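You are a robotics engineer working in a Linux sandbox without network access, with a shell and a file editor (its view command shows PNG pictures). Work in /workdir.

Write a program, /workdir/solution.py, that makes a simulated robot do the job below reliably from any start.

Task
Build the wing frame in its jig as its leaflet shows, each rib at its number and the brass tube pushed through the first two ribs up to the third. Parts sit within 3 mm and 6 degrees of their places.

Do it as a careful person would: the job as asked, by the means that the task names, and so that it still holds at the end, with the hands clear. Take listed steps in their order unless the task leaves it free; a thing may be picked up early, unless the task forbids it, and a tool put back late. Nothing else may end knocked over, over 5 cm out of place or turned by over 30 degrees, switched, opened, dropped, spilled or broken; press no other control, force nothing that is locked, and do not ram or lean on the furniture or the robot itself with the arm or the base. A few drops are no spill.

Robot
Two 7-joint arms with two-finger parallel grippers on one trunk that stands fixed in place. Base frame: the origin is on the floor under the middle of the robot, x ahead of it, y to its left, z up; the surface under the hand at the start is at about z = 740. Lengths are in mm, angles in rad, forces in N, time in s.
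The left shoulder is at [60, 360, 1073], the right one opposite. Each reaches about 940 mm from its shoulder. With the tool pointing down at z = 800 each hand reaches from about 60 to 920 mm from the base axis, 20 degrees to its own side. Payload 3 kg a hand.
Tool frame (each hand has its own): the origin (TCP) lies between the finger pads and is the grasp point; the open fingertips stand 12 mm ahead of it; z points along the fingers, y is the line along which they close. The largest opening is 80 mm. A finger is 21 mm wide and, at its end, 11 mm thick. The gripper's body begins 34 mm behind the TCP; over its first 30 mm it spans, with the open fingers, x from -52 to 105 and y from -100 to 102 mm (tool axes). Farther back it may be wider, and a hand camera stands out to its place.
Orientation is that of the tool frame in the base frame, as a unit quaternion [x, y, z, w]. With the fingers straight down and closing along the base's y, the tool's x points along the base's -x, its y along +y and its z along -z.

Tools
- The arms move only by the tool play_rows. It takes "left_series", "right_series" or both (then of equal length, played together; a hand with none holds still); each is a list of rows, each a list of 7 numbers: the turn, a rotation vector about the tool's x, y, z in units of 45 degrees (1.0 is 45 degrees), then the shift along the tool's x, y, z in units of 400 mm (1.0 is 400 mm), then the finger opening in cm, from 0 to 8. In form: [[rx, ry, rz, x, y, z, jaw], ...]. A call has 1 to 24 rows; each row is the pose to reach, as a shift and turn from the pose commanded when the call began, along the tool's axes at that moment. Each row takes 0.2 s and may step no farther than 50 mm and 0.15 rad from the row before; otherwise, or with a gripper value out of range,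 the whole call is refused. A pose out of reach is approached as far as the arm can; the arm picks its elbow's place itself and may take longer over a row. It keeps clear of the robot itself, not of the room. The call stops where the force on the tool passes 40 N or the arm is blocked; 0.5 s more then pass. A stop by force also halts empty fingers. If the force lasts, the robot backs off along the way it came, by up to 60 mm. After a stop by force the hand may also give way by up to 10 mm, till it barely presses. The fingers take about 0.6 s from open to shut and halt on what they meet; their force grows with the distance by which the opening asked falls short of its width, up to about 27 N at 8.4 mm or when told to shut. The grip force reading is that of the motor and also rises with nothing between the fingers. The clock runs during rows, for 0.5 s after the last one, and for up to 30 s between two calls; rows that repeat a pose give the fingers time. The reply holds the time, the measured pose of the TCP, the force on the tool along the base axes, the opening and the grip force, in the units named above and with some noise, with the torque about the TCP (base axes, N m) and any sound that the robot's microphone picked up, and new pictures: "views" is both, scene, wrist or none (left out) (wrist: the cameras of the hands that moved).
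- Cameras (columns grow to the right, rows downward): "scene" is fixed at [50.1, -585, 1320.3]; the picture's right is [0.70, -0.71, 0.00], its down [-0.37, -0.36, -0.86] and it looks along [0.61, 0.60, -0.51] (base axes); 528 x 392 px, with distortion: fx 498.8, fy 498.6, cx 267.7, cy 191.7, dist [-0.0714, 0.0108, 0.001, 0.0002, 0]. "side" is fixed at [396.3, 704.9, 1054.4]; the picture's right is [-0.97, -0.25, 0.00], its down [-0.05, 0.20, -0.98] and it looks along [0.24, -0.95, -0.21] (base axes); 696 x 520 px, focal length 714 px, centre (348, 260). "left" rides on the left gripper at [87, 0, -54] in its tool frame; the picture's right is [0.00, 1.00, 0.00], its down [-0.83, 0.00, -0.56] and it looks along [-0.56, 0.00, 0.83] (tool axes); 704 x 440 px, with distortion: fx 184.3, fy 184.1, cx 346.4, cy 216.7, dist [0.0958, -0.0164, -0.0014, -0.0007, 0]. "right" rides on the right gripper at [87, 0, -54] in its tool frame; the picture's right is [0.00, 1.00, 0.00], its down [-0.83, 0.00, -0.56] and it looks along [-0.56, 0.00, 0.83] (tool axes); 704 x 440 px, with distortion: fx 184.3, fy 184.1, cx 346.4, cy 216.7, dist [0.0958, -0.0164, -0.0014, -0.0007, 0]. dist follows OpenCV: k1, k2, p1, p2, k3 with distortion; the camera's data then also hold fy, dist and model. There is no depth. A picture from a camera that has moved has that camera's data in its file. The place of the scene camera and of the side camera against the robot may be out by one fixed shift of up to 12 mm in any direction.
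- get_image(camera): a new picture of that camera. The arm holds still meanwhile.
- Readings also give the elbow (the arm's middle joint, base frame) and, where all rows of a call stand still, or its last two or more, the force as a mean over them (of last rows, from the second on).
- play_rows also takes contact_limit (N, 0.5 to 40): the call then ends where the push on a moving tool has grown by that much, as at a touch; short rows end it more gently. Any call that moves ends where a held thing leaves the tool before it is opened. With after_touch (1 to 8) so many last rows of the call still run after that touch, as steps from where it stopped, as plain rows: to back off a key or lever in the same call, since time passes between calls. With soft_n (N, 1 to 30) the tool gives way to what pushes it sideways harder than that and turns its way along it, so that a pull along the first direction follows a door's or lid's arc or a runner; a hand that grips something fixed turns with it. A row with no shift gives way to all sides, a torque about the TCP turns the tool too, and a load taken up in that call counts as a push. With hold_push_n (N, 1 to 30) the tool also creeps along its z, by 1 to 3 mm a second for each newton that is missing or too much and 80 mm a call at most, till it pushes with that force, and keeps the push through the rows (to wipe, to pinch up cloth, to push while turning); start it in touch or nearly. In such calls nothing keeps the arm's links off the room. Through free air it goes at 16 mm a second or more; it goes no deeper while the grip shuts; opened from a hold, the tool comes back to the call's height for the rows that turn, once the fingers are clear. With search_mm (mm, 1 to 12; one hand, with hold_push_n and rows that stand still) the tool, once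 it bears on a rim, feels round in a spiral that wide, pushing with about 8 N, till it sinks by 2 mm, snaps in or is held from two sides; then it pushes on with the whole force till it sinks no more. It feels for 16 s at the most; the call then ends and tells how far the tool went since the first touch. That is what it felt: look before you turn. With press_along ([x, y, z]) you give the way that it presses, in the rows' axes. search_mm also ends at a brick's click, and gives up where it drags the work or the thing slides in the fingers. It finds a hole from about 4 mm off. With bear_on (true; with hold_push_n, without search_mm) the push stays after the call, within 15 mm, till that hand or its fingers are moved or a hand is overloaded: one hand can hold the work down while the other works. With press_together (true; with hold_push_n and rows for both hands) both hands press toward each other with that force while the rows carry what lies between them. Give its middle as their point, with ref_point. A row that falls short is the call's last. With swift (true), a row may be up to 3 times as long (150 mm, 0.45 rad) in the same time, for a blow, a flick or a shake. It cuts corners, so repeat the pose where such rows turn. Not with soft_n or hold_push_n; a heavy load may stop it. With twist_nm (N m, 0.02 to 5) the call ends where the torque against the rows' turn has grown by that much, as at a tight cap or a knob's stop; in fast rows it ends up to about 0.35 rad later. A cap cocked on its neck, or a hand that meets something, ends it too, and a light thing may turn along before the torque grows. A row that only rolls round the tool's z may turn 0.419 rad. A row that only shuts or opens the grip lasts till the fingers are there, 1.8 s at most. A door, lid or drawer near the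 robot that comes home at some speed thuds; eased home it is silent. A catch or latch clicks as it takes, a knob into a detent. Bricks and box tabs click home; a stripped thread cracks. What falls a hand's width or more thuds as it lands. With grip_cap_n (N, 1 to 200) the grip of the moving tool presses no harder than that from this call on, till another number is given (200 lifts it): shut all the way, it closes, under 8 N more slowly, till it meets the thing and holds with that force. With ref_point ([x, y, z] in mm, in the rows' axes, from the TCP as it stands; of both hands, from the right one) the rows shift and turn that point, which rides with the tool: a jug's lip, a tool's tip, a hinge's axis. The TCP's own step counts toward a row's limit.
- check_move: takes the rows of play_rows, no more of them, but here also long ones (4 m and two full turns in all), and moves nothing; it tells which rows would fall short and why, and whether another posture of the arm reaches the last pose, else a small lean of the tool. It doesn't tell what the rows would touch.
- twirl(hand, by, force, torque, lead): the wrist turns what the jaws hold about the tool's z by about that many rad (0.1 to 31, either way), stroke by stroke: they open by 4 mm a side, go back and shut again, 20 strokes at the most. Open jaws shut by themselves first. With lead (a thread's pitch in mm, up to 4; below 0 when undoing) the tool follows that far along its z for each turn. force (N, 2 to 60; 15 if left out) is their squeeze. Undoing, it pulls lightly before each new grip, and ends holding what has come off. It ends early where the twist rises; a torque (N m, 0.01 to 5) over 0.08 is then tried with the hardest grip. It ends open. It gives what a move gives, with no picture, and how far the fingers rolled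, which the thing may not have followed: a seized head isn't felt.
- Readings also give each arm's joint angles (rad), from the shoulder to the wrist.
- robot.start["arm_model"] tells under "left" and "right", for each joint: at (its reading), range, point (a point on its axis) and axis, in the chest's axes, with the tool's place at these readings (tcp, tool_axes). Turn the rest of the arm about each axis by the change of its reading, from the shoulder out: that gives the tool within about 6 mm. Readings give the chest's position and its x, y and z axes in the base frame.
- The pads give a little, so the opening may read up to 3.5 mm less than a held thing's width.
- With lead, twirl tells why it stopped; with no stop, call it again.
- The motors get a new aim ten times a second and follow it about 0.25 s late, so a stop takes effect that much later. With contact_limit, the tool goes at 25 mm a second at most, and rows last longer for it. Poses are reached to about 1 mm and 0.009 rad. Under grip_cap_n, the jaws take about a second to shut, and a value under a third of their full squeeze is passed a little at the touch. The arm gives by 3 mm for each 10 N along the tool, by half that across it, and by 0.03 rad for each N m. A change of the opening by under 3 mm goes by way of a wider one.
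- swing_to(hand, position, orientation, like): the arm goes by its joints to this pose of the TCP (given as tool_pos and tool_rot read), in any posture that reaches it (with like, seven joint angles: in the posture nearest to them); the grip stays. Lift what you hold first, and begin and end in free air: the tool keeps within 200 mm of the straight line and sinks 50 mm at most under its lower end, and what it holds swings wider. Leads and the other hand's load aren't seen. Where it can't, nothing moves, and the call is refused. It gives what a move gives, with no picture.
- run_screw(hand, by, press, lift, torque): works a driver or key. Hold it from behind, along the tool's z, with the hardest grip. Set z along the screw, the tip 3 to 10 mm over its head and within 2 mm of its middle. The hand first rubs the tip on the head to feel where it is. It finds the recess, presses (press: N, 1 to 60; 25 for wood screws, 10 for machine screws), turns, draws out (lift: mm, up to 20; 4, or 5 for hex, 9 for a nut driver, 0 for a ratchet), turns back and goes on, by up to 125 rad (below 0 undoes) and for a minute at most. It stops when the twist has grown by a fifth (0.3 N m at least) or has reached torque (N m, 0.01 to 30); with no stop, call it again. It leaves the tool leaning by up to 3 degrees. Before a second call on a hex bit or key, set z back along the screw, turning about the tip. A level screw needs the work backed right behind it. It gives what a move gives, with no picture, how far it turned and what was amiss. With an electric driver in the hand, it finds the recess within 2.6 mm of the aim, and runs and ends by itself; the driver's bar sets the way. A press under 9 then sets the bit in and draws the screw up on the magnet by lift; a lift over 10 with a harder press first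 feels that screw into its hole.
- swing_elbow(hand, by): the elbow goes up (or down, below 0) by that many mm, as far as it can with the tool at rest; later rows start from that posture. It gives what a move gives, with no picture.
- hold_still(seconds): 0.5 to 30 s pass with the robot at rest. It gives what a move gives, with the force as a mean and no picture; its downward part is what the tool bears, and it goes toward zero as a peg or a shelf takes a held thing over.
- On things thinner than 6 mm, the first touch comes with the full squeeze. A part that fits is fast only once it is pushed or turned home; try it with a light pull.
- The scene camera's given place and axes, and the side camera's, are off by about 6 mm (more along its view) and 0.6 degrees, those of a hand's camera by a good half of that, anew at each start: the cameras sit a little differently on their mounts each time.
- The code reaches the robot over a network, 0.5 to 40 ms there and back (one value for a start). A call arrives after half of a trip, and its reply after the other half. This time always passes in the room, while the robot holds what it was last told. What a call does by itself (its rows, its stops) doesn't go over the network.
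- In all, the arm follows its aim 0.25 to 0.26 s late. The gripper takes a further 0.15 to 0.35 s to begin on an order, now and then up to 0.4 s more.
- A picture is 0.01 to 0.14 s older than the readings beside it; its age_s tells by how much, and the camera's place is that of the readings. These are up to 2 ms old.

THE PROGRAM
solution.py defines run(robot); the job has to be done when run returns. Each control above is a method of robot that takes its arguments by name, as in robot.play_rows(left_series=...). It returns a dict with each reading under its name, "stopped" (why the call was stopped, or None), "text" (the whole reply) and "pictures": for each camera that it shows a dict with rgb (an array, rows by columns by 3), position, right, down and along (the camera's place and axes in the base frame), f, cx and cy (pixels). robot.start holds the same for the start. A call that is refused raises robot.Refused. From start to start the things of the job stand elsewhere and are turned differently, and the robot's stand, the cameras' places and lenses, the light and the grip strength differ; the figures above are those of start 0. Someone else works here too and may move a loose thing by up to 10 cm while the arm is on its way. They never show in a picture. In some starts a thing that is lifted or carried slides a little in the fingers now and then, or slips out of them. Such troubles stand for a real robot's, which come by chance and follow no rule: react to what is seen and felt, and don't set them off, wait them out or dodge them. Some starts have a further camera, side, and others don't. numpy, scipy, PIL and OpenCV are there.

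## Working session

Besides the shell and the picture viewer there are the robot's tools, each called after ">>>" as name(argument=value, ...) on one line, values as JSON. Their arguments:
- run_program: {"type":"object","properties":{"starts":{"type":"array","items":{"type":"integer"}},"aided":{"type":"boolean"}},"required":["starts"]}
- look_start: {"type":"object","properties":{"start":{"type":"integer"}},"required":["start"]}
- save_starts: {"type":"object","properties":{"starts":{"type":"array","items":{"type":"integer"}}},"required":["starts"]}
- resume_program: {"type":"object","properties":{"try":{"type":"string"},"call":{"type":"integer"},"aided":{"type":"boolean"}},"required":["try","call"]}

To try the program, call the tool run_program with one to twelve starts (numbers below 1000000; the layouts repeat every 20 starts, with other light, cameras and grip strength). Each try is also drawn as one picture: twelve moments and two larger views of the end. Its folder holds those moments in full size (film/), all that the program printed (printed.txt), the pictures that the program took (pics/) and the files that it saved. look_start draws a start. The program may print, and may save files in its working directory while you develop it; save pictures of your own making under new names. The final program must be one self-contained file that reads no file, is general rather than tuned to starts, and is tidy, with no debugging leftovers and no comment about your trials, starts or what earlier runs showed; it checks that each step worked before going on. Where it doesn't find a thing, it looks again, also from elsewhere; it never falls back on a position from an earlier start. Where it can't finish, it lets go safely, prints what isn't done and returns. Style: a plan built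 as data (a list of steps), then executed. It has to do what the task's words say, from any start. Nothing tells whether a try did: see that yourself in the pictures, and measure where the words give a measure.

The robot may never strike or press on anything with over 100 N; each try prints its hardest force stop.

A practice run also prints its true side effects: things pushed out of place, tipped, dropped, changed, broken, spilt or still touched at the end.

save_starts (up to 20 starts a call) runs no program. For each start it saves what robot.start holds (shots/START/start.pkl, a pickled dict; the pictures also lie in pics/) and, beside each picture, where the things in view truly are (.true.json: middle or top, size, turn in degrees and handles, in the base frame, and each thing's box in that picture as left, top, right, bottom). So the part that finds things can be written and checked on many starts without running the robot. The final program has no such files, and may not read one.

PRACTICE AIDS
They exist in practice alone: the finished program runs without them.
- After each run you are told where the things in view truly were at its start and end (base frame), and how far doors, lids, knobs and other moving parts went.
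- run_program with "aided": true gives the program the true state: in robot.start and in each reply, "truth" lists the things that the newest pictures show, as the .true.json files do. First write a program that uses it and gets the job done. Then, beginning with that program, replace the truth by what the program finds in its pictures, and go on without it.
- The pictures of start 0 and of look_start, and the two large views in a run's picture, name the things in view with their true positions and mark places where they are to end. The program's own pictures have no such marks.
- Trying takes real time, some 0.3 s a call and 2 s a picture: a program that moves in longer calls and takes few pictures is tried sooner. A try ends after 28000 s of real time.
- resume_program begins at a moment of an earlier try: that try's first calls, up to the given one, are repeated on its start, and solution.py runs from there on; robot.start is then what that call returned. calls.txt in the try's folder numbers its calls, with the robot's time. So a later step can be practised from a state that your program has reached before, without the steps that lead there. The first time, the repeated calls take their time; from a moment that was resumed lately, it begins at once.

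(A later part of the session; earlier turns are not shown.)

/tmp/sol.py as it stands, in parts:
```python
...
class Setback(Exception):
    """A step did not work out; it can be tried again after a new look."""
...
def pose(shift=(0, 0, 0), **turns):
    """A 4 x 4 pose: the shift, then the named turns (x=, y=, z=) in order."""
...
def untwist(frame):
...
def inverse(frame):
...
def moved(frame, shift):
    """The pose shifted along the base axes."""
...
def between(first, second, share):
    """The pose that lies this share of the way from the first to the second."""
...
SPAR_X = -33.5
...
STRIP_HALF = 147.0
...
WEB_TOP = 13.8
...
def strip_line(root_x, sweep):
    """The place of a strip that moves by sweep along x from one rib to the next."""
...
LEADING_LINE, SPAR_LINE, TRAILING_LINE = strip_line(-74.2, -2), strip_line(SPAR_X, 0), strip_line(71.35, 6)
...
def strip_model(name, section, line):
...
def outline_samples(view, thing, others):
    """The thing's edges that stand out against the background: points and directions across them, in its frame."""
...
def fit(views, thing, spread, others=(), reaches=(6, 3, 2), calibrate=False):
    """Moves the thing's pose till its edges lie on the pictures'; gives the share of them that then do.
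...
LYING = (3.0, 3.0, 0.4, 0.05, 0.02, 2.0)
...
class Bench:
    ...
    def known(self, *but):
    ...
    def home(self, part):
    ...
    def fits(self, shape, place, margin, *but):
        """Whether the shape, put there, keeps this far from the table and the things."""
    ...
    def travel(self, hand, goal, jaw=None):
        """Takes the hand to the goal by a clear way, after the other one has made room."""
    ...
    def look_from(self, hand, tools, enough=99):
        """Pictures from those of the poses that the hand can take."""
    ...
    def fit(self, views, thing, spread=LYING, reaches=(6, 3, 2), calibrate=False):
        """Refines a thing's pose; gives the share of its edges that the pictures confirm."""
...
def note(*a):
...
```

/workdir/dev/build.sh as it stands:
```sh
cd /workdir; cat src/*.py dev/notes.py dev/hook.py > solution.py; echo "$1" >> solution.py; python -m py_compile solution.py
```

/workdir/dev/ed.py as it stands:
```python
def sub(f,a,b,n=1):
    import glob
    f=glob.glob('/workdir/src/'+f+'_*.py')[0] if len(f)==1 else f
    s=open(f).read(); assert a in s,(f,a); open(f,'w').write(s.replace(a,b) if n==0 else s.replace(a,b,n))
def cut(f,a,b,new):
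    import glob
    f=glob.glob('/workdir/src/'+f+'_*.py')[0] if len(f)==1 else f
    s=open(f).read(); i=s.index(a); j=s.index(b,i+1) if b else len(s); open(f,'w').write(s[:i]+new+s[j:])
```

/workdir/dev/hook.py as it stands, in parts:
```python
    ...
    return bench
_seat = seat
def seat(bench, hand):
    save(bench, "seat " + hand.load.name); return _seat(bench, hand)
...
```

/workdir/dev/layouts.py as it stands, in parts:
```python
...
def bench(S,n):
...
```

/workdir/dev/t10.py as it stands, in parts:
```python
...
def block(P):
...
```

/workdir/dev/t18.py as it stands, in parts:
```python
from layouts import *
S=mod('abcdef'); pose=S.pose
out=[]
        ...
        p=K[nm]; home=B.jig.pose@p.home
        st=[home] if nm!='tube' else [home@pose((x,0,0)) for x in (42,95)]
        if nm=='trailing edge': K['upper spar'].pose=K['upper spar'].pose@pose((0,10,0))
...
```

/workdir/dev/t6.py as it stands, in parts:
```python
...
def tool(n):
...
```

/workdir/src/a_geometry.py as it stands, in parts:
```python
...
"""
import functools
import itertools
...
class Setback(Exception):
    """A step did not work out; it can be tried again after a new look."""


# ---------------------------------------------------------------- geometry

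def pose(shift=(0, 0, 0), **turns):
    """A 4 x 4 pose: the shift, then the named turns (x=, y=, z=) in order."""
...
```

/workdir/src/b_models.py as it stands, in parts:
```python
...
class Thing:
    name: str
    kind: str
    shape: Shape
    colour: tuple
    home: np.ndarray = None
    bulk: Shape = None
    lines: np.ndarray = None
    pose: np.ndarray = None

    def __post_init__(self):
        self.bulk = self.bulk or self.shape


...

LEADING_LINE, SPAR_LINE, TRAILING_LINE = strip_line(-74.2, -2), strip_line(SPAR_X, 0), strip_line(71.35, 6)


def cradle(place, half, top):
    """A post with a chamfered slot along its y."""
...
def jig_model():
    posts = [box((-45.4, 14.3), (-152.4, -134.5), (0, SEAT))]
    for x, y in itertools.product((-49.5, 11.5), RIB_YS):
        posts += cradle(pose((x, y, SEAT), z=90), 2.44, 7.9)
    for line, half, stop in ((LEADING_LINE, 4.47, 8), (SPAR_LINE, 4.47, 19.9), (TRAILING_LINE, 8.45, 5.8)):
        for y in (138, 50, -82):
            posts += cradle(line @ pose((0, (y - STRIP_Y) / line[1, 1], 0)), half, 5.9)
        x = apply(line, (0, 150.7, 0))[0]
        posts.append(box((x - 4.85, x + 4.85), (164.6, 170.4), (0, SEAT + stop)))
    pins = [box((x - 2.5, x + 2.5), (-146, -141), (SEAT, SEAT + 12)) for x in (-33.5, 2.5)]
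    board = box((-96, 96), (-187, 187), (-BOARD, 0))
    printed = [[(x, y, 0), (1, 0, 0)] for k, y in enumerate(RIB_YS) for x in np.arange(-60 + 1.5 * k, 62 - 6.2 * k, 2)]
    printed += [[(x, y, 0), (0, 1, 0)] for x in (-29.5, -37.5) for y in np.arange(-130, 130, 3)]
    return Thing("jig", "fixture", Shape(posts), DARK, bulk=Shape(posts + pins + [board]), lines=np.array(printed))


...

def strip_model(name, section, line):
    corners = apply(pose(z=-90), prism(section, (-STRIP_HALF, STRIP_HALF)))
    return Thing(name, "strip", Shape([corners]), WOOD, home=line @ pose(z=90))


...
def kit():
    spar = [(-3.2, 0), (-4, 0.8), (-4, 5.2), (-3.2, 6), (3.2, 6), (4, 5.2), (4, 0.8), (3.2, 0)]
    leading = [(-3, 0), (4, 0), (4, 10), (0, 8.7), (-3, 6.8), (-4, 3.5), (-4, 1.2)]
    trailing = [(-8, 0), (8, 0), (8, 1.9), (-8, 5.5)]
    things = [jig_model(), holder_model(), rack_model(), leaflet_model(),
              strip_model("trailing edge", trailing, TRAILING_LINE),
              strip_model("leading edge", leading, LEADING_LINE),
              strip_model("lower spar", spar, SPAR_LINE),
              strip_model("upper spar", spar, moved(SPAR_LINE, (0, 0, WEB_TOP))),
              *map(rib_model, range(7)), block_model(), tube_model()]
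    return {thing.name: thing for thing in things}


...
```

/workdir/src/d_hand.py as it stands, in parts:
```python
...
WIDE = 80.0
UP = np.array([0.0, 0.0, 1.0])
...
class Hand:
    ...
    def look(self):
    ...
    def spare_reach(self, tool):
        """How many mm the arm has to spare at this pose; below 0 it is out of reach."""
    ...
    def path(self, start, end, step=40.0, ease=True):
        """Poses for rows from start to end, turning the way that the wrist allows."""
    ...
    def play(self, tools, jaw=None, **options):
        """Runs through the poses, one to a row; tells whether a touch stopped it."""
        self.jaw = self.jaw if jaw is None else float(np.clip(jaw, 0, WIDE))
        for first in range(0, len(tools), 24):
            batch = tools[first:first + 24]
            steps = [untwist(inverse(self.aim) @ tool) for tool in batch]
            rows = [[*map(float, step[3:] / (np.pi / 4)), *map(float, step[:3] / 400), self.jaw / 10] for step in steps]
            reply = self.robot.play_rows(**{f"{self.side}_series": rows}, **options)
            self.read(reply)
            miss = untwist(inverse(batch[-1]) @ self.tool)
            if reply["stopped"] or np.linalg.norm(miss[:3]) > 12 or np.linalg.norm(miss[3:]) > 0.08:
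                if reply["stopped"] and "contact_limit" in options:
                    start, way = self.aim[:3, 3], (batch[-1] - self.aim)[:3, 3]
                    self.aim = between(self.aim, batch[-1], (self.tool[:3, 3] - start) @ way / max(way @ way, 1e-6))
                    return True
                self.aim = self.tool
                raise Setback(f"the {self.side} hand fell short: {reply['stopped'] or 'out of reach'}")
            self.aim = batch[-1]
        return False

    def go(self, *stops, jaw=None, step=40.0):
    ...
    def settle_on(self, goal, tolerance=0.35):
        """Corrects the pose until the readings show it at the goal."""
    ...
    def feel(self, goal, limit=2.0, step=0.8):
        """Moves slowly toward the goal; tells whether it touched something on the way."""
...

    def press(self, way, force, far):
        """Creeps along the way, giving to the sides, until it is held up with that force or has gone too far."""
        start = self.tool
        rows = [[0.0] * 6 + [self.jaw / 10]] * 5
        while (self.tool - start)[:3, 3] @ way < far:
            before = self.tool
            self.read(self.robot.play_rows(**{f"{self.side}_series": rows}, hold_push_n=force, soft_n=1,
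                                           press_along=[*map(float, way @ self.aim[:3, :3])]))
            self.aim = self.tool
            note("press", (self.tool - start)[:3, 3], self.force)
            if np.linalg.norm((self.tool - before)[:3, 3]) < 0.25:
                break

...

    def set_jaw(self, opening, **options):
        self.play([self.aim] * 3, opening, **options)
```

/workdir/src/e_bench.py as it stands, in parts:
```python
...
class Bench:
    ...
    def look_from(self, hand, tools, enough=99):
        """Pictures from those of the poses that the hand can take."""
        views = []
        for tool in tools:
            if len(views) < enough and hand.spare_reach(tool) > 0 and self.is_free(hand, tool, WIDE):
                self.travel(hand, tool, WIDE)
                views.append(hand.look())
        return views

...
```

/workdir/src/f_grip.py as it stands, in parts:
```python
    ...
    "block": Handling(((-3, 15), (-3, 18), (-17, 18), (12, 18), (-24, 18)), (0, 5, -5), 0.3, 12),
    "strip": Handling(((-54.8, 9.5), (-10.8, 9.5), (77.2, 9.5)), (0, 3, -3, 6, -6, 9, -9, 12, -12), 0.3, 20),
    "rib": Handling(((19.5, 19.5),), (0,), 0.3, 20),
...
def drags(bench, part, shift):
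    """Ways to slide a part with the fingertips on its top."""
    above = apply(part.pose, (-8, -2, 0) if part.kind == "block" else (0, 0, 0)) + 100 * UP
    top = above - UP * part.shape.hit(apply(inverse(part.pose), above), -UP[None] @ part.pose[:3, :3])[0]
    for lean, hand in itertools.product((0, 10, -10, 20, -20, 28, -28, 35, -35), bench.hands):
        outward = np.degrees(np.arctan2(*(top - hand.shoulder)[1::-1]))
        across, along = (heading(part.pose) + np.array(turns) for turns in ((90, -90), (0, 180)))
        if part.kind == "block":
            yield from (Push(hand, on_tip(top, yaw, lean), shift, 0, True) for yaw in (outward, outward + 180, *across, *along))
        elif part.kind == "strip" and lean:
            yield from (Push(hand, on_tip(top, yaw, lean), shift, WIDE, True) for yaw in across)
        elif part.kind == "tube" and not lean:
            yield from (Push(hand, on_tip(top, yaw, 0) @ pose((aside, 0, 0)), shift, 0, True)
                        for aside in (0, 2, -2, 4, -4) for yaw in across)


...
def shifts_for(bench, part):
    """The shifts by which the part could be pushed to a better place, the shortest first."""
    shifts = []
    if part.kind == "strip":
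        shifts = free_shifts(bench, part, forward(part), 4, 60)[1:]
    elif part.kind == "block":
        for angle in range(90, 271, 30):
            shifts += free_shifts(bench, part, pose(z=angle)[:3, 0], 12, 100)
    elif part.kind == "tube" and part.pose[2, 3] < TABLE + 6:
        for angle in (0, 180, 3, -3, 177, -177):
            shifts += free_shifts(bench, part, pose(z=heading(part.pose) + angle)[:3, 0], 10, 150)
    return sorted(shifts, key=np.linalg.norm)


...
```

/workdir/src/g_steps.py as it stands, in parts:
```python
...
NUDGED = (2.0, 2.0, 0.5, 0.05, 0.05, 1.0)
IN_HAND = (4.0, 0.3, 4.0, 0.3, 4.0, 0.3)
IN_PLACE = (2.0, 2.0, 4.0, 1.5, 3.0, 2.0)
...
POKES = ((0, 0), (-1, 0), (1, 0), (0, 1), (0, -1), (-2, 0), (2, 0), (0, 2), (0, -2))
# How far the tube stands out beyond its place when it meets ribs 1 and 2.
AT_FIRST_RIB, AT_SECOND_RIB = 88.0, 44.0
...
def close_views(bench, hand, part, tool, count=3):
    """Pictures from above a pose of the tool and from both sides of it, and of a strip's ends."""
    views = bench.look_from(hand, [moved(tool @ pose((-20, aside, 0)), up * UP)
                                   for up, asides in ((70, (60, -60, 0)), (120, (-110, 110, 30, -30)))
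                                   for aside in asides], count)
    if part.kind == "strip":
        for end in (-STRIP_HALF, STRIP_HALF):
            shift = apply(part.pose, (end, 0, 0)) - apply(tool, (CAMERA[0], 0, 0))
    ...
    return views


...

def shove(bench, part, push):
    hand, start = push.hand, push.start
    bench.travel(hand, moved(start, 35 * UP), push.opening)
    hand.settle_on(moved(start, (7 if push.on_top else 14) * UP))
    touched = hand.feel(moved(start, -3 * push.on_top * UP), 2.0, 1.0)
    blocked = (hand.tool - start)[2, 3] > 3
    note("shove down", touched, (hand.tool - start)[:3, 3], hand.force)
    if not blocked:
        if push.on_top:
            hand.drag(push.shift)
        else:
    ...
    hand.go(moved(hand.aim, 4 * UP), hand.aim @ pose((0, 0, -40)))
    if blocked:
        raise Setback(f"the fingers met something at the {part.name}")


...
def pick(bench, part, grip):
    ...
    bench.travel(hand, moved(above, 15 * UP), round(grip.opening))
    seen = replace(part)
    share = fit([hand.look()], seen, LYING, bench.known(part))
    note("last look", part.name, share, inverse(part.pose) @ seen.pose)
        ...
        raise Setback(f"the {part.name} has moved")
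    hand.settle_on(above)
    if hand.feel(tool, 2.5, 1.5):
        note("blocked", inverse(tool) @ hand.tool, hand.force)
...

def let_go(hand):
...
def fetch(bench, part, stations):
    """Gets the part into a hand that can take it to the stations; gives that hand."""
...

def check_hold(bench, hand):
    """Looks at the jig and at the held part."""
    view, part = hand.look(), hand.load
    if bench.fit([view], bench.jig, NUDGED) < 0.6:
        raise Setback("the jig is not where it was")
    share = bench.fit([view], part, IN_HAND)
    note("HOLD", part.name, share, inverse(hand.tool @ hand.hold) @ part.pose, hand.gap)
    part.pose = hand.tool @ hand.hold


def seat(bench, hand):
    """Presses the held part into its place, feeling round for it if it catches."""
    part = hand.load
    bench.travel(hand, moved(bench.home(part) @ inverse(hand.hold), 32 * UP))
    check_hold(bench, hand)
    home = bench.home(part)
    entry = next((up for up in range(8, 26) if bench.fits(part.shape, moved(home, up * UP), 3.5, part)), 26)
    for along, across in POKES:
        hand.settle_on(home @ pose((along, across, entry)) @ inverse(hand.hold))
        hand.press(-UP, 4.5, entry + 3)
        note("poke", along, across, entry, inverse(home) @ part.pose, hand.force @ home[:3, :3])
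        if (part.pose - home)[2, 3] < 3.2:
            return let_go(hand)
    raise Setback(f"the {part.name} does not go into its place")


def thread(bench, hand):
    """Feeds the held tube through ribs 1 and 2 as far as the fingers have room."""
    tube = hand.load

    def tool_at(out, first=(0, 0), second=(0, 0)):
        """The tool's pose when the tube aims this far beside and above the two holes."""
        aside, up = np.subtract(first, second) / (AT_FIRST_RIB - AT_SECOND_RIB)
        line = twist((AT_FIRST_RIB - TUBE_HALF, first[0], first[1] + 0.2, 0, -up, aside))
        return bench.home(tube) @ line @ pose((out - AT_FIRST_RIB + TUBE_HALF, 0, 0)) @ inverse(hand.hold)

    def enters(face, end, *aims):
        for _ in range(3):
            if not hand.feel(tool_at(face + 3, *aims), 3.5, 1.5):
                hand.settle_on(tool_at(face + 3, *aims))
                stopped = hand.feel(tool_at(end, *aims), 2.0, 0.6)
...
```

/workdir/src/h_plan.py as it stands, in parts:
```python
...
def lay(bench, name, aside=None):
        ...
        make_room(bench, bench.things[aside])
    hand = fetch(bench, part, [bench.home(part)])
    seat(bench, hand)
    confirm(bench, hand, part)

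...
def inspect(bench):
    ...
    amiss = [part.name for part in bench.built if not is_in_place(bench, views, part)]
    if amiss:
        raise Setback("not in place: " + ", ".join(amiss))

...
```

View /workdir/pics/sheet.png

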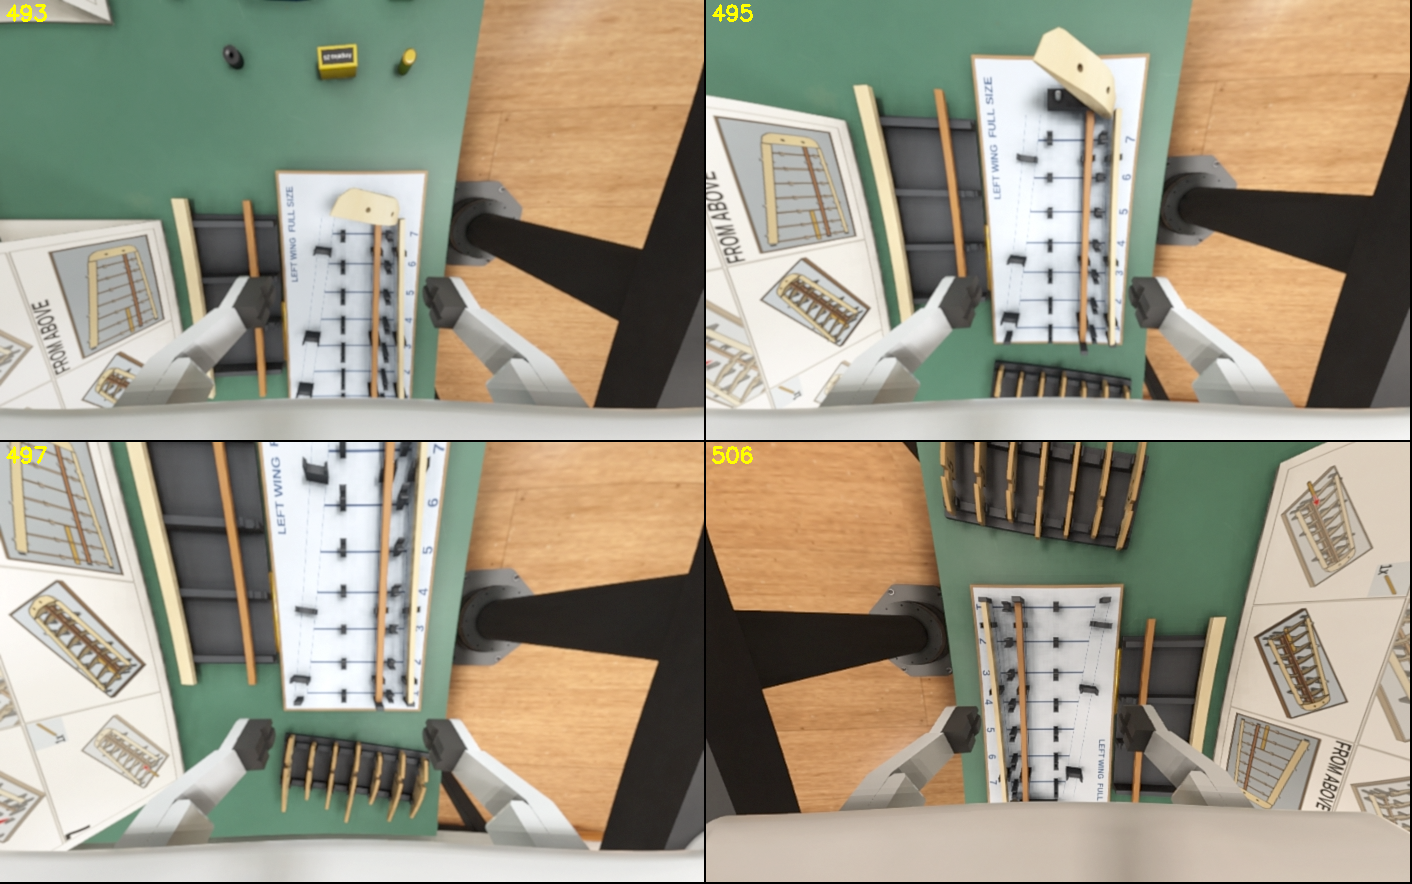

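```bash
cd /workdir; cp -r src /tmp/src_025; cd dev; cat > /tmp/e1.py <<'E'
from ed import *
sub('a','''    """A step did not work out; it can be tried again after a new look."""
''','''    """A step did not work out; it can be tried again after a new look."""


class OutOfReach(Setback):
    """An arm did not get all the way to its goal."""
''')
# the kit: root stops
sub('b','''    pose: np.ndarray = None

    def __post''','''    pose: np.ndarray = None
    stop: float = 0.0

    def __post''')
sub('b','''LEADING_LINE, SPAR_LINE, TRAILING_LINE = strip_line(-74.2, -2), strip_line(SPAR_X, 0), strip_line(71.35, 6)
''','''LEADING_LINE, SPAR_LINE, TRAILING_LINE = strip_line(-74.2, -2), strip_line(SPAR_X, 0), strip_line(71.35, 6)
# The heights of the stops at the strips' root ends.
LEADING_STOP, SPAR_STOP, TRAILING_STOP = 8.0, 19.9, 5.8
''')
sub('b','''((LEADING_LINE, 4.47, 8), (SPAR_LINE, 4.47, 19.9), (TRAILING_LINE, 8.45, 5.8)):''','''((LEADING_LINE, 4.47, LEADING_STOP), (SPAR_LINE, 4.47, SPAR_STOP),
                             (TRAILING_LINE, 8.45, TRAILING_STOP)):''')
sub('b','def strip_model(name, section, line):','def strip_model(name, section, line, stop):')
sub('b','home=line @ pose(z=90))','home=line @ pose(z=90), stop=stop)')
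sub('b','trailing, TRAILING_LINE)','trailing, TRAILING_LINE, TRAILING_STOP)')
sub('b','leading, LEADING_LINE)','leading, LEADING_LINE, LEADING_STOP)')
sub('b','spar, SPAR_LINE)','spar, SPAR_LINE, SPAR_STOP)')
sub('b','(0, 0, WEB_TOP))),','(0, 0, WEB_TOP)), SPAR_STOP - WEB_TOP),')
# hands
sub('d','''                raise Setback(f"the {self.side} hand fell short: {reply['stopped'] or 'out of reach'}")
''','''                note("SHORT", batch[-1], self.tool, self.spare_reach(batch[-1]), reply["text"].split("\\n")[0], reply[f"{self.side}_joint angles"])
                if reply["stopped"]:
                    raise Setback(f"the {self.side} hand {reply['stopped']}")
                raise OutOfReach(f"the {self.side} hand fell short")
''')
cut('d','    def press(self','    def set_jaw','''    def bear(self, tools, way, force, **options):
        """Runs through the poses while creeping along the way to keep up that force."""
        self.play(tools, hold_push_n=force, press_along=[*map(float, way @ self.aim[:3, :3])], **options)
        self.aim = self.tool

    def press(self, way, force, far):
        """Creeps along the way, giving to the sides, till that force holds it up; tells whether it did so soon enough."""
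        start = self.tool
        while (self.tool - start)[:3, 3] @ way < far:
            before = self.tool
            self.bear([self.aim] * 4, way, force, soft_n=1)
            note("press", (self.tool - start)[:3, 3], self.force)
            if np.linalg.norm((self.tool - before)[:3, 3]) < 0.25:
                return True
        return False

    def drag(self, shift, force=3.0):
        """Moves level by the shift while bearing down with the force; ends early where the fingers sink."""
        start = self.tool
        for stop in self.path(start, moved(start, shift), 9.0, ease=False):
            sunk = (self.tool - start)[2, 3]
            note("drag", (self.tool - start)[:3, 3], self.force)
            if sunk < -2.5:
                break
            self.bear(self.path(self.aim, moved(stop, sunk * UP), 1.5, ease=False), -UP, force)

''')
# looking
sub('e','''                self.travel(hand, tool, WIDE)
                views.append''','''                with contextlib.suppress(OutOfReach):
                    self.travel(hand, tool, WIDE)
                views.append''')
sub('a','import functools','import contextlib\nimport functools')
# grips
sub('f','((-54.8, 9.5), (-10.8, 9.5), (77.2, 9.5))','((-56.3, 9.5), (-12.3, 9.5), (75.7, 9.5))')
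sub('f','shift, WIDE, True) for yaw in across','shift, 30, True) for yaw in across')
# steps
sub('g','IN_HAND = (4.0, 0.3, 4.0, 0.3, 4.0, 0.3)','IN_HAND = (0.5, 0.3, 5.0, 0.2, 0.3, 0.2)')
cut('g','    views = bench.look_from(hand, [moved(tool @ pose((-20','    if part.kind == "strip":','''    spots = ((0, 70, (60, -60, 0)), (0, 120, (-110, 110, 30, -30)), (70, 90, (60, -60, 0)), (140, 110, (60, -60, 0)))
    views = bench.look_from(hand, [moved(tool @ pose((-20, aside, 0)), (-back, 0, up))
                                   for back, up, asides in spots for aside in asides], count)
    if not views:
        raise Setback(f"the {part.name} cannot be seen from near")
''')
sub('g','''def shove(bench, part, push):
    hand, start = push.hand, push.start
    bench.travel(hand, moved(start, 35 * UP), push.opening)
''','''def last_look(bench, hand, part):
    """Makes sure that the part, as far as the hand can see it, is still there."""
    view, seen, others = hand.look(), replace(part), bench.known(part)
    share = fit([view], seen, LYING, others)
    note("last look", part.name, share, len(outline_samples(view, part, others)[0]), inverse(part.pose) @ seen.pose)
    if len(outline_samples(view, part, others)[0]) > 15 and (share < 0.4 or np.linalg.norm((seen.pose - part.pose)[:3, 3]) > 4):
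        raise Setback(f"the {part.name} has moved")


def shove(bench, part, push):
    hand, start = push.hand, push.start
    bench.travel(hand, moved(start, 35 * UP), push.opening)
    last_look(bench, hand, part)
''')
sub('g','''    blocked = (hand.tool - start)[2, 3] > 3
''','''    amiss = (hand.tool - start)[2, 3] > 3 or push.on_top and not touched
''')
sub('g','    if not blocked:','    if not amiss:')
sub('g','''    if blocked:
        raise Setback(f"the fingers met something at the {part.name}")''','''    if amiss:
        raise Setback(f"the fingers did not get to the {part.name}")''')
cut('g','    seen = replace(part)\n    share = fit([hand.look()]','    hand.settle_on(above)','    last_look(bench, hand, part)\n')
sub('g','    if hand.feel(tool, 2.5, 1.5):','    if hand.feel(tool, 2.5, 1.5) and (hand.tool - tool)[2, 3] > 2.5:')
cut('g','def check_hold','def thread','''def check_hold(bench, hand):
    """Looks at the jig, and at whether the held part has slid down in the fingers."""
    view, part = hand.look(), hand.load
    if bench.fit([view], bench.jig, NUDGED) < 0.6:
        raise Setback("the jig is not where it was")
    seen = replace(part)
    share = fit([view], seen, IN_HAND, bench.known(part), (9, 6, 3, 2))
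    sunk = (seen.pose - part.pose)[2, 3]
    note("HOLD", part.name, share, sunk, hand.gap)
    if share > 0.6 and sunk < -1.5:
        part.pose = moved(part.pose, sunk * UP)
        hand.hold = inverse(hand.tool) @ part.pose


def slope_of(strip):
    """The angle at which a strip lies on its last cradle with its root end just over the stop."""
    return np.degrees((strip.stop + 2) / (STRIP_HALF - LAST_CRADLE))


def landing(bench, part):
    """Where a part is set down. A strip lands tip end first and short of the tip block, which is easily tipped."""
    if part.kind != "strip":
        return bench.home(part)
    return bench.home(part) @ pose((LAST_CRADLE + 4, 0, 0), y=-slope_of(part)) @ pose((-LAST_CRADLE, 0, 0))


def set_down(bench, hand):
    """Presses the held part down at its landing, feeling round for the way in if it catches."""
    part = hand.load
    bench.travel(hand, moved(landing(bench, part) @ inverse(hand.hold), 32 * UP))
    check_hold(bench, hand)
    goal = landing(bench, part)
    entry = next((up for up in range(8, 26) if bench.fits(part.shape, moved(goal, up * UP), 3.0, part)), 26)
    for along, across in POKES:
        if part.kind != "strip" or not along:
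            start = moved(goal @ pose((along, across, 0)), entry * UP) @ inverse(hand.hold)
            hand.settle_on(start)
            hand.press(-UP, 4.0, entry + 3)
            rise = (start - hand.tool)[2, 3]
            note("poke", along, across, entry, inverse(goal) @ part.pose, hand.force @ goal[:3, :3])
            if entry - rise < 3.2:
                return
            hand.go(moved(hand.aim, rise * UP), step=10.0)
    raise Setback(f"the {part.name} does not go into its place")


def slide_in(bench, hand):
    """Slides the landed strip up to the tip block, then lays its root end down beside the stop."""
    strip = hand.load
    way, slope = -bench.home(strip)[:3, 0], slope_of(strip)
    hand.play([moved(hand.aim, np.radians(slope) * (STRIP_HALF + LAST_CRADLE) * UP)] * 2)
    if not hand.press(way, 2.5, 10):
        raise Setback(f"the {strip.name} did not meet the tip block")
    note("slid", inverse(bench.home(strip)) @ strip.pose @ pose((-STRIP_HALF, 0, 0)), hand.force @ bench.home(strip)[:3, :3])
    tip = strip.pose @ pose((-STRIP_HALF, 0, 0))
    hand.bear(hand.path(hand.aim, tip @ pose(y=slope) @ inverse(tip) @ hand.aim, 1.0, ease=False), way, 2.0)
    note("levelled", inverse(bench.home(strip)) @ strip.pose, hand.force @ bench.home(strip)[:3, :3])
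    hand.press(-UP, 4.5, 6)
    note("pressed", inverse(bench.home(strip)) @ strip.pose, hand.force @ bench.home(strip)[:3, :3])


''')
sub('g','''# How far the tube stands''','''# Where a strip's cradle nearest to the tip lies, from the strip's middle.
LAST_CRADLE = -103.0
# How far the tube stands''')
sub('h','''    hand = fetch(bench, part, [bench.home(part)])
    seat(bench, hand)
''','''    hand = fetch(bench, part, [bench.home(part), landing(bench, part)])
    set_down(bench, hand)
    if part.kind == "strip":
        slide_in(bench, hand)
    let_go(hand)
''')
sub('/workdir/dev/hook.py','''_seat = seat
def seat(bench, hand):''','''_seat = set_down
def set_down(bench, hand):''')
E
python /tmp/e1.py; grep -n "miss = untwist(inverse(batch" -A8 ../src/d_hand.py; sed -i "s/st=\[home\] if nm/st=[home,S.landing(B,p)] if nm/; s/mod('abcdef')/mod('abcdefg')/" t18.py; (W='low lea tra upp' python t18.py 0 1 2 3 4 5 > /tmp/a.txt &  W='low lea tra upp' python t18.py 8 12 13 16 19 > /tmp/b.txt; wait; cat /tmp/a.txt /tmp/b.txt)
```

```text
84:            miss = untwist(inverse(batch[-1]) @ self.tool)
85-            if reply["stopped"] or np.linalg.norm(miss[:3]) > 12 or np.linalg.norm(miss[3:]) > 0.08:
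86-                if reply["stopped"] and "contact_limit" in options:
87-                    start, way = self.aim[:3, 3], (batch[-1] - self.aim)[:3, 3]
88-                    self.aim = between(self.aim, batch[-1], (self.tool[:3, 3] - start) @ way / max(way @ way, 1e-6))
89-                    return True
90-                self.aim = self.tool
91-                raise Setback(f"the {self.side} hand fell short: {reply['stopped'] or 'out of reach'}")
92-            self.aim = batch[-1]Traceback (most recent call last):
  File "/tmp/e1.py", line 1, in <module>
    from ed import *
ModuleNotFoundError: No module named 'ed'
Traceback (most recent call last):
  File "/workdir/dev/t18.py", line 9, in <module>
    st=[home,S.landing(B,p)] if nm!='tube' else [home@pose((x,0,0)) for x in (42,95)]
             ^^^^^^^^^
AttributeError: module 'sol' has no attribute 'landing'. Did you mean: 'Handling'?
Traceback (most recent call last):
  File "/workdir/dev/t18.py", line 9, in <module>
    st=[home,S.landing(B,p)] if nm!='tube' else [home@pose((x,0,0)) for x in (42,95)]
             ^^^^^^^^^
AttributeError: module 'sol' has no attribute 'landing'. Did you mean: 'Handling'?
```

```bash
cd /workdir/dev; cat >> /tmp/e1.py <<'E'
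cut('d','''            miss = untwist(inverse(batch[-1]) @ self.tool)''','    def go(self','''            stopped, miss = reply["stopped"], untwist(inverse(batch[-1]) @ self.tool)
            if stopped and "contact_limit" in options and "left the tool" not in stopped:
                start, way = self.aim[:3, 3], (batch[-1] - self.aim)[:3, 3]
                self.aim = between(self.aim, batch[-1], (self.tool[:3, 3] - start) @ way / max(way @ way, 1e-6))
                return True
            if stopped or "hold_push_n" not in options and max(np.linalg.norm(miss[:3]) / 12, np.linalg.norm(miss[3:]) / 0.08) > 1:
                self.aim = self.tool
                note("SHORT", batch[-1], self.tool, self.spare_reach(batch[-1]), reply["text"].split("\\n")[0], reply[f"{self.side}_joint angles"])
                raise Setback(f"the {self.side} hand {stopped}") if stopped else OutOfReach(f"the {self.side} hand fell short")
            self.aim = batch[-1]
        return False

''')
E
PYTHONPATH=. python /tmp/e1.py; (W='low lea tra upp' python t18.py 0 1 2 3 4 5 > /tmp/a.txt &  W='low lea tra upp' python t18.py 8 12 13 16 19 > /tmp/b.txt; wait; cat /tmp/a.txt /tmp/b.txt)
```

```text
0 12s lower spar 21 R x-56 r6 o11 c21  | lead 23 R x-56 r6 o14 c13 rake:R y-0 by(-22 0) | lead 12 R x-56 r6 o14 c13  | trail 20 R x-56 r6 o29 c8 drag:R y0 l10 by(-48 0) | trail 8 R x-56 r6 o29 c8  | upper spar 8 R x76 o20 c8 
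1 5s lower spar 24 R x-56 r9 o11 c24  | lead 26 R x-56 r9 o15 c16 rake:R y-0 l20 by(-22 0) | lead 16 R x-56 r9 o15 c16  | trail 24 R x-56 r6 o29 c12 drag:R y180 l-35 by(-48 0) | trail 11 R x-56 r6 o29 c12  | upper spar 3 R x-56 o20 c3 
2 11s lower spar 21 R x-56 r6 o11 c21  | lead 23 R x-56 r6 o14 c13 rake:R y-0 by(-22 0) | lead 12 R x-56 r6 o14 c13  | trail 20 R x-56 r6 o29 c8 drag:R y0 l10 by(-48 0) | trail 8 R x-56 r6 o29 c8  | upper spar 8 R x76 o20 c8 
3 3s lower spar 13 R x-56 o11 c14  | lead 16 R x-56 r3 o21 c6 rake:R y0 l16 by(-18 0) | lead 6 R x-56 r3 o21 c6  | trail 18 R x-56 r3 o28 c6 rake:R y-0 l20 by(-46 0) | trail 5 R x-56 r3 o28 c6  | upper spar 12 R x76 l8 o20 c13 
4 11s lower spar 19 R x-56 r3 o11 c19  | lead 23 R x-56 r6 o14 c13 rake:R y2 by(-22 -1) | lead 12 R x-56 r6 o14 c13  | trail 20 R x-56 r3 o24 c7 drag:R y2 l10 by(-52 -2) | trail 7 R x-56 r3 o24 c7  | upper spar 8 R x76 o20 c8 
5 9s lower spar 17 R x76 o11 c18  | lead 20 R x-12 r6 o21 c11 rake:R y2 by(-18 -1) | lead 10 R x-12 r6 o21 c11  | trail 20 R x-56 r3 o24 c7 rake:R y-178 l-30 by(-54 -2) | trail 7 R x-56 r3 o24 c7  | upper spar 8 R x76 o20 c8 
8 7s lower spar 12 R x-56 o11 c12  | lead 18 R x-56 r6 o21 c8 rake:R y-0 by(-14 0) | lead 8 R x-56 r6 o21 c8  | trail 18 R x-56 r3 o28 c6 rake:R y0 l16 by(-46 0) | trail 5 R x-56 r3 o28 c6  | upper spar 3 R x-56 o20 c3 
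12 4s lower spar 12 R x-56 o11 c12  | lead 16 R x-56 r3 o21 c6 rake:R y-2 l8 by(-18 1) | lead 5 R x-56 r3 o21 c6  | trail 17 R x-56 r3 o28 c6 rake:R y-2 l16 by(-42 1) | trail 5 R x-56 r3 o28 c6  | upper spar 8 R x76 o20 c8 
13 9s lower spar 21 R x-56 r6 o11 c21  | lead 23 R x-56 r6 o14 c13 rake:R y-0 by(-22 0) | lead 12 R x-56 r6 o14 c13  | trail 20 R x-56 r6 o29 c8 drag:R y0 l10 by(-48 0) | trail 8 R x-56 r6 o29 c8  | upper spar 3 R x-56 o20 c3 
16 7s lower spar 21 R x-56 r6 o11 c21  | lead 23 R x-56 r6 o14 c13 rake:R y-0 l8 by(-22 0) | lead 12 R x-56 r6 o14 c13  | trail 20 R x-56 r6 o29 c8 drag:R y0 l20 by(-48 0) | trail 8 R x-56 r6 o29 c8  | upper spar 3 R x-56 o20 c3 
19 5s lower spar 17 R x-56 o11 c18  | lead 19 R x-56 r6 o21 c10 rake:R y1 l16 by(-18 -0) | lead 9 R x-56 r6 o21 c10  | trail 20 R x-56 r6 o29 c8 rake:R y-179 l-30 by(-50 -1) | trail 8 R x-56 r6 o29 c8  | upper spar 17 R x76 l16 r3 o20 c17 
```

```bash
cd /workdir/dev; cat > /tmp/e2.py <<'E'
from ed import *
sub('f','(-12.3, 9.5), (75.7, 9.5)','(-12.3, 9.5), (-98, 9.5), (75.7, 9.5)')
cut('g','def set_down','def thread','''def slides_in(bench, hand):
    """Slides the landed strip up to the tip block, then lays its root end down; tells whether it met the block."""
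    strip = hand.load
    way, slope = -bench.home(strip)[:3, 0], slope_of(strip)
    hand.play([moved(hand.aim, np.radians(slope) * (STRIP_HALF + LAST_CRADLE) * UP)] * 2)
    met = hand.press(way, 2.5, 9)
    tip = strip.pose @ pose((-STRIP_HALF, 0, 0))
    note("slid", met, inverse(bench.home(strip)) @ tip, hand.force @ bench.home(strip)[:3, :3])
    if met:
        hand.bear(hand.path(hand.aim, tip @ pose(y=slope) @ inverse(tip) @ hand.aim, 1.0, ease=False), way, 2.0)
        note("levelled", inverse(bench.home(strip)) @ strip.pose, hand.force @ bench.home(strip)[:3, :3])
        hand.press(-UP, 4.5, 6)
        note("pressed", inverse(bench.home(strip)) @ strip.pose, hand.force @ bench.home(strip)[:3, :3])
    return met


def seat(bench, hand):
    """Presses the held part into its place, feeling round for the way in if it catches."""
    part = hand.load
    bench.travel(hand, moved(landing(bench, part) @ inverse(hand.hold), 32 * UP))
    check_hold(bench, hand)
    goal = landing(bench, part)
    entry = next((up for up in range(8, 26) if bench.fits(part.shape, moved(goal, up * UP), 3.0, part)), 26)
    for along, across in (poke for poke in POKES if part.kind != "strip" or not poke[0]):
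        start = moved(goal @ pose((along, across, 0)), entry * UP) @ inverse(hand.hold)
        hand.settle_on(start)
        hand.press(-UP, 4.5, entry + 3)
        note("poke", along, across, entry, inverse(goal) @ part.pose, hand.force @ goal[:3, :3])
        if (start - hand.tool)[2, 3] > entry - 3.2 and (part.kind != "strip" or slides_in(bench, hand)):
            return let_go(hand)
        hand.go(moved(hand.aim, (start - hand.tool)[2, 3] * UP), step=10.0)
    raise Setback(f"the {part.name} does not go into its place")


''')
sub('h','''    set_down(bench, hand)
    if part.kind == "strip":
        slide_in(bench, hand)
    let_go(hand)
''','''    seat(bench, hand)
''')
sub('/workdir/dev/hook.py','''_seat = set_down
def set_down(bench, hand):''','''_seat = seat
def seat(bench, hand):''')
E
PYTHONPATH=. python /tmp/e2.py; W='low lea tra upp' python t18.py 0 5 19; cd ..; sh dev/build.sh 'del PLAN[5:]'
```

```text
0 14s lower spar 21 R x-56 r6 o11 c21  | lead 23 R x-56 r6 o14 c13 rake:R y-0 by(-22 0) | lead 12 R x-56 r6 o14 c13  | trail 20 R x-56 r6 o29 c8 drag:R y0 l10 by(-48 0) | trail 8 R x-56 r6 o29 c8  | upper spar 10 R x76 o20 c11 
5 11s lower spar 19 R x-56 r3 o11 c19  | lead 20 R x-12 r6 o21 c11 rake:R y2 by(-18 -1) | lead 10 R x-12 r6 o21 c11  | trail 20 R x-56 r3 o24 c7 rake:R y-178 l-30 by(-54 -2) | trail 7 R x-56 r3 o24 c7  | upper spar 10 R x76 o20 c11 
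19 6s lower spar 17 R x-56 o11 c18  | lead 19 R x-56 r6 o21 c10 rake:R y1 l16 by(-18 -0) | lead 9 R x-56 r6 o21 c10  | trail 20 R x-56 r6 o29 c8 rake:R y-179 l-30 by(-50 -1) | trail 8 R x-56 r6 o29 c8  | upper spar 12 R x-98 l8 o16 c12 
```

>>> run_program(starts=[21,36,32,5], aided=true)

```text
start 21: the program ran to its end; ended at 1023 s after 594 calls; force stops 0; side effects: none; picture: runs/026_start21/film.png
truly, at the start (base frame, mm): wing jig middle [639.0, -70.0, 763.0], turned -90.0 degrees; first rib middle [638.0, 231.0, 762.0], turned -8.0 degrees; second rib middle [733.0, 215.0, 762.0], turned -8.0 degrees; third rib middle [574.0, 236.0, 762.0], turned -8.0 degrees; fourth rib middle [669.0, 220.0, 762.0], turned -8.0 degrees; fifth rib middle [542.0, 237.0, 762.0], turned -8.0 degrees; sixth rib middle [700.0, 212.0, 762.0], turned -8.0 degrees; seventh rib middle [605.0, 224.0, 762.0], turned -8.0 degrees; spruce spar middle [800.0, -70.0, 761.0], turned -90.0 degrees; spruce spar middle [823.0, -70.0, 761.0], turned -90.0 degrees; balsa leading edge middle [846.0, -70.0, 763.0], turned -90.0 degrees; balsa trailing edge middle [873.0, -70.0, 761.0], turned -90.0 degrees; brass joiner tube middle [755.0, -15.0, 744.0], turned 91.0 degrees; balsa tip block middle [823.0, 250.0, 750.0], turned 17.0 degrees; brass nose weight middle [580.0, -370.0, 752.0], turned -90.0 degrees; rib holder middle [636.0, 216.0, 749.0], turned -8.0 degrees
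truly, at the end (base frame, mm): wing jig middle [639.0, -70.0, 763.0], turned -90.0 degrees; first rib middle [638.0, 231.0, 762.0], turned -8.0 degrees; second rib middle [733.0, 215.0, 762.0], turned -8.0 degrees; third rib middle [574.0, 236.0, 762.0], turned -8.0 degrees; fourth rib middle [669.0, 220.0, 762.0], turned -8.0 degrees; fifth rib middle [542.0, 237.0, 762.0], turned -8.0 degrees; sixth rib middle [700.0, 212.0, 762.0], turned -8.0 degrees; seventh rib middle [605.0, 224.0, 762.0], turned -8.0 degrees; spruce spar middle [793.0, -70.0, 761.0], turned -90.0 degrees; spruce spar middle [605.0, -54.0, 770.0], turned -90.0 degrees; balsa leading edge middle [571.0, -55.0, 772.0], turned -87.0 degrees; balsa trailing edge middle [889.0, -69.0, 747.0], turned -90.0 degrees; brass joiner tube middle [755.0, -15.0, 744.0], turned 91.0 degrees; balsa tip block middle [626.0, -215.0, 777.0], turned -88.0 degrees; brown mailer right inner wall middle [475.0, 506.0, 741.0], turned to -0.0 degrees (shut 90.0, open 0.0); brown mailer right wall top middle [475.0, 538.0, 741.0], turned to -0.0 degrees (shut 90.0, open 0.0)
truly, parts that move: brown mailer right inner wall turns from 90 (shut) to 0 (open) degrees: -0 at the start, -0 to -0 on the way, -0 at the end; brown mailer right wall top turns from 90 (shut) to 0 (open) degrees: -0 at the start, -0 to -0 on the way, -0 at the end
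lay the trailing edge: the trailing edge is not where it was
lay the trailing edge: the trailing edge is not where it was
lay the trailing edge: the trailing edge is not where it was
lay the trailing edge: the trailing edge is not where it was
UNDONE 1

start 36: the program ran to its end; ended at 607 s after 371 calls; force stops 0; side effects: none; picture: runs/026_start36/film.png
truly, at the start (base frame, mm): wing jig middle [639.0, -220.0, 763.0], turned -90.0 degrees; first rib middle [675.0, 54.0, 762.0], turned -1.0 degrees; second rib middle [771.0, 51.0, 762.0], turned -1.0 degrees; third rib middle [611.0, 51.0, 762.0], turned -1.0 degrees; fourth rib middle [707.0, 47.0, 762.0], turned -1.0 degrees; fifth rib middle [579.0, 47.0, 762.0], turned -1.0 degrees; sixth rib middle [739.0, 43.0, 762.0], turned -1.0 degrees; seventh rib middle [643.0, 42.0, 762.0], turned -1.0 degrees; spruce spar middle [800.0, -220.0, 761.0], turned -90.0 degrees; spruce spar middle [823.0, -220.0, 761.0], turned -90.0 degrees; balsa leading edge middle [846.0, -220.0, 763.0], turned -90.0 degrees; balsa trailing edge middle [873.0, -220.0, 761.0], turned -90.0 degrees; brass joiner tube middle [755.0, -282.0, 744.0], turned 86.0 degrees; balsa tip block middle [842.0, 1.0, 750.0], turned -10.0 degrees; brass nose weight middle [580.0, -520.0, 752.0], turned -90.0 degrees; yellow flight battery middle [655.0, -520.0, 752.0], turned -86.0 degrees
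truly, at the end (base frame, mm): wing jig middle [639.0, -220.0, 763.0], turned -90.0 degrees; first rib middle [675.0, 54.0, 762.0], turned -1.0 degrees; second rib middle [771.0, 51.0, 762.0], turned -1.0 degrees; third rib middle [611.0, 51.0, 762.0], turned -1.0 degrees; fourth rib middle [707.0, 47.0, 762.0], turned -1.0 degrees; fifth rib middle [579.0, 47.0, 762.0], turned -1.0 degrees; sixth rib middle [739.0, 43.0, 762.0], turned -1.0 degrees; seventh rib middle [643.0, 42.0, 762.0], turned -1.0 degrees; spruce spar middle [793.0, -220.0, 761.0], turned -90.0 degrees; spruce spar middle [605.0, -203.0, 770.0], turned -90.0 degrees; balsa leading edge middle [571.0, -202.0, 772.0], turned -87.0 degrees; balsa trailing edge middle [690.0, -204.0, 770.0], turned -98.0 degrees; brass joiner tube middle [755.0, -282.0, 744.0], turned 86.0 degrees; balsa tip block middle [626.0, -365.0, 777.0], turned -91.0 degrees; brown mailer right front ear middle [396.0, 430.0, 741.0], turned to -0.0 degrees (shut 90.0, open 0.0); brown mailer right outer wall middle [475.0, 420.0, 741.0], turned to -0.0 degrees (shut 90.0, open 0.0)
truly, parts that move: brown mailer right front ear turns from 90 (shut) to 0 (open) degrees: -0 at the start, -0 to -0 on the way, -0 at the end; brown mailer right outer wall turns from 90 (shut) to 0 (open) degrees: -0 at the start, -0 to -0 on the way, -0 at the end
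UNDONE 0

start 32: the program ran to its end; ended at 289 s after 116 calls; force stops 0; side effects: none; picture: runs/026_start32/film.png
truly, at the start (base frame, mm): wing jig middle [639.0, -220.0, 763.0], turned -90.0 degrees; first rib middle [673.0, 96.0, 762.0], turned -16.0 degrees; second rib middle [765.0, 68.0, 762.0], turned -16.0 degrees; third rib middle [611.0, 109.0, 762.0], turned -16.0 degrees; fourth rib middle [703.0, 81.0, 762.0], turned -16.0 degrees; fifth rib middle [579.0, 114.0, 762.0], turned -16.0 degrees; sixth rib middle [732.0, 69.0, 762.0], turned -16.0 degrees; seventh rib middle [639.0, 93.0, 762.0], turned -16.0 degrees; spruce spar middle [788.0, -202.0, 761.0], turned -92.0 degrees; spruce spar middle [811.0, -203.0, 761.0], turned -92.0 degrees; balsa leading edge middle [834.0, -204.0, 763.0], turned -92.0 degrees; balsa trailing edge middle [861.0, -204.0, 761.0], turned -92.0 degrees; brass joiner tube middle [765.0, -202.0, 762.0], turned -92.0 degrees; balsa tip block middle [852.0, 85.0, 750.0], turned -3.0 degrees; brass nose weight middle [580.0, -520.0, 752.0], turned -90.0 degrees; yellow flight battery middle [655.0, -520.0, 752.0], turned -86.0 degrees
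truly, at the end (base frame, mm): wing jig middle [639.0, -220.0, 763.0], turned -90.0 degrees; first rib middle [673.0, 96.0, 762.0], turned -16.0 degrees; second rib middle [765.0, 68.0, 762.0], turned -16.0 degrees; third rib middle [611.0, 109.0, 762.0], turned -16.0 degrees; fourth rib middle [703.0, 81.0, 762.0], turned -16.0 degrees; fifth rib middle [579.0, 114.0, 762.0], turned -16.0 degrees; sixth rib middle [732.0, 69.0, 762.0], turned -16.0 degrees; seventh rib middle [639.0, 93.0, 762.0], turned -16.0 degrees; spruce spar middle [788.0, -202.0, 761.0], turned -92.0 degrees; spruce spar middle [811.0, -203.0, 761.0], turned -92.0 degrees; balsa leading edge middle [834.0, -204.0, 763.0], turned -92.0 degrees; balsa trailing edge middle [861.0, -204.0, 761.0], turned -92.0 degrees; brass joiner tube middle [765.0, -202.0, 762.0], turned -92.0 degrees; balsa tip block middle [852.0, 85.0, 750.0], turned -3.0 degrees; brown mailer right front ear middle [396.0, 430.0, 741.0], turned to -0.0 degrees (shut 90.0, open 0.0); brown mailer right outer wall middle [475.0, 420.0, 741.0], turned to -0.0 degrees (shut 90.0, open 0.0)
truly, parts that move: brown mailer right front ear turns from 90 (shut) to 0 (open) degrees: -0 at the start, -0 to -0 on the way, -0 at the end; brown mailer right outer wall turns from 90 (shut) to 0 (open) degrees: -0 at the start, -0 to -0 on the way, -0 at the end
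set the tip block on its pins: the tip block cannot be seen from near
set the tip block on its pins: the tip block cannot be seen from near
set the tip block on its pins: the tip block cannot be seen from near
set the tip block on its pins: the tip block cannot be seen from near
UNDONE 4

start 5: the program ran to its end; ended at 517 s after 242 calls; force stops 0; side effects: none; picture: runs/026_start5/film.png
truly, at the start (base frame, mm): wing jig middle [589.0, -120.0, 763.0], turned -90.0 degrees; first rib middle [618.0, 172.0, 762.0], turned -1.0 degrees; second rib middle [714.0, 168.0, 762.0], turned -1.0 degrees; third rib middle [554.0, 170.0, 762.0], turned -1.0 degrees; fourth rib middle [650.0, 166.0, 762.0], turned -1.0 degrees; fifth rib middle [522.0, 166.0, 762.0], turned -1.0 degrees; sixth rib middle [682.0, 161.0, 762.0], turned -1.0 degrees; seventh rib middle [586.0, 161.0, 762.0], turned -1.0 degrees; spruce spar middle [744.0, -133.0, 761.0], turned -88.0 degrees; spruce spar middle [767.0, -132.0, 761.0], turned -88.0 degrees; balsa leading edge middle [790.0, -132.0, 763.0], turned -88.0 degrees; balsa trailing edge middle [817.0, -130.0, 761.0], turned -88.0 degrees; brass joiner tube middle [721.0, -134.0, 762.0], turned -88.0 degrees; balsa tip block middle [788.0, 216.0, 750.0], turned -2.0 degrees; yellow flight battery middle [605.0, -420.0, 752.0], turned -86.0 degrees; brass nose weight middle [530.0, -420.0, 752.0], turned -90.0 degrees
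truly, at the end (base frame, mm): wing jig middle [589.0, -120.0, 763.0], turned -90.0 degrees; first rib middle [618.0, 172.0, 762.0], turned -1.0 degrees; second rib middle [714.0, 168.0, 762.0], turned -1.0 degrees; third rib middle [554.0, 170.0, 762.0], turned -1.0 degrees; fourth rib middle [650.0, 166.0, 762.0], turned -1.0 degrees; fifth rib middle [522.0, 166.0, 762.0], turned -1.0 degrees; sixth rib middle [682.0, 161.0, 762.0], turned -1.0 degrees; seventh rib middle [586.0, 161.0, 762.0], turned -1.0 degrees; spruce spar middle [746.0, -142.0, 761.0], turned -89.0 degrees; spruce spar middle [768.0, -133.0, 761.0], turned -88.0 degrees; balsa leading edge middle [790.0, -132.0, 763.0], turned -88.0 degrees; balsa trailing edge middle [817.0, -130.0, 761.0], turned -88.0 degrees; brass joiner tube middle [721.0, -134.0, 762.0], turned -88.0 degrees; balsa tip block middle [576.0, -265.0, 777.0], turned -90.0 degrees; brass nose weight middle [530.0, -420.0, 752.0], turned -90.0 degrees; green outer wing middle [530.0, -563.0, 763.0], turned -90.0 degrees
truly, parts that move: brown mailer right inner wall turns from 90 (shut) to 0 (open) degrees: -0 at the start, -0 to -0 on the way, -0 at the end; brown mailer right wall top turns from 90 (shut) to 0 (open) degrees: -0 at the start, -0 to -0 on the way, -0 at the end
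set the tip block on its pins: the tip block has moved
lay the lower spar: there is no room to grip the lower spar
lay the lower spar: there is no room to grip the lower spar
lay the lower spar: there is no room to grip the lower spar
lay the lower spar: there is no room to grip the lower spar
UNDONE 3
```

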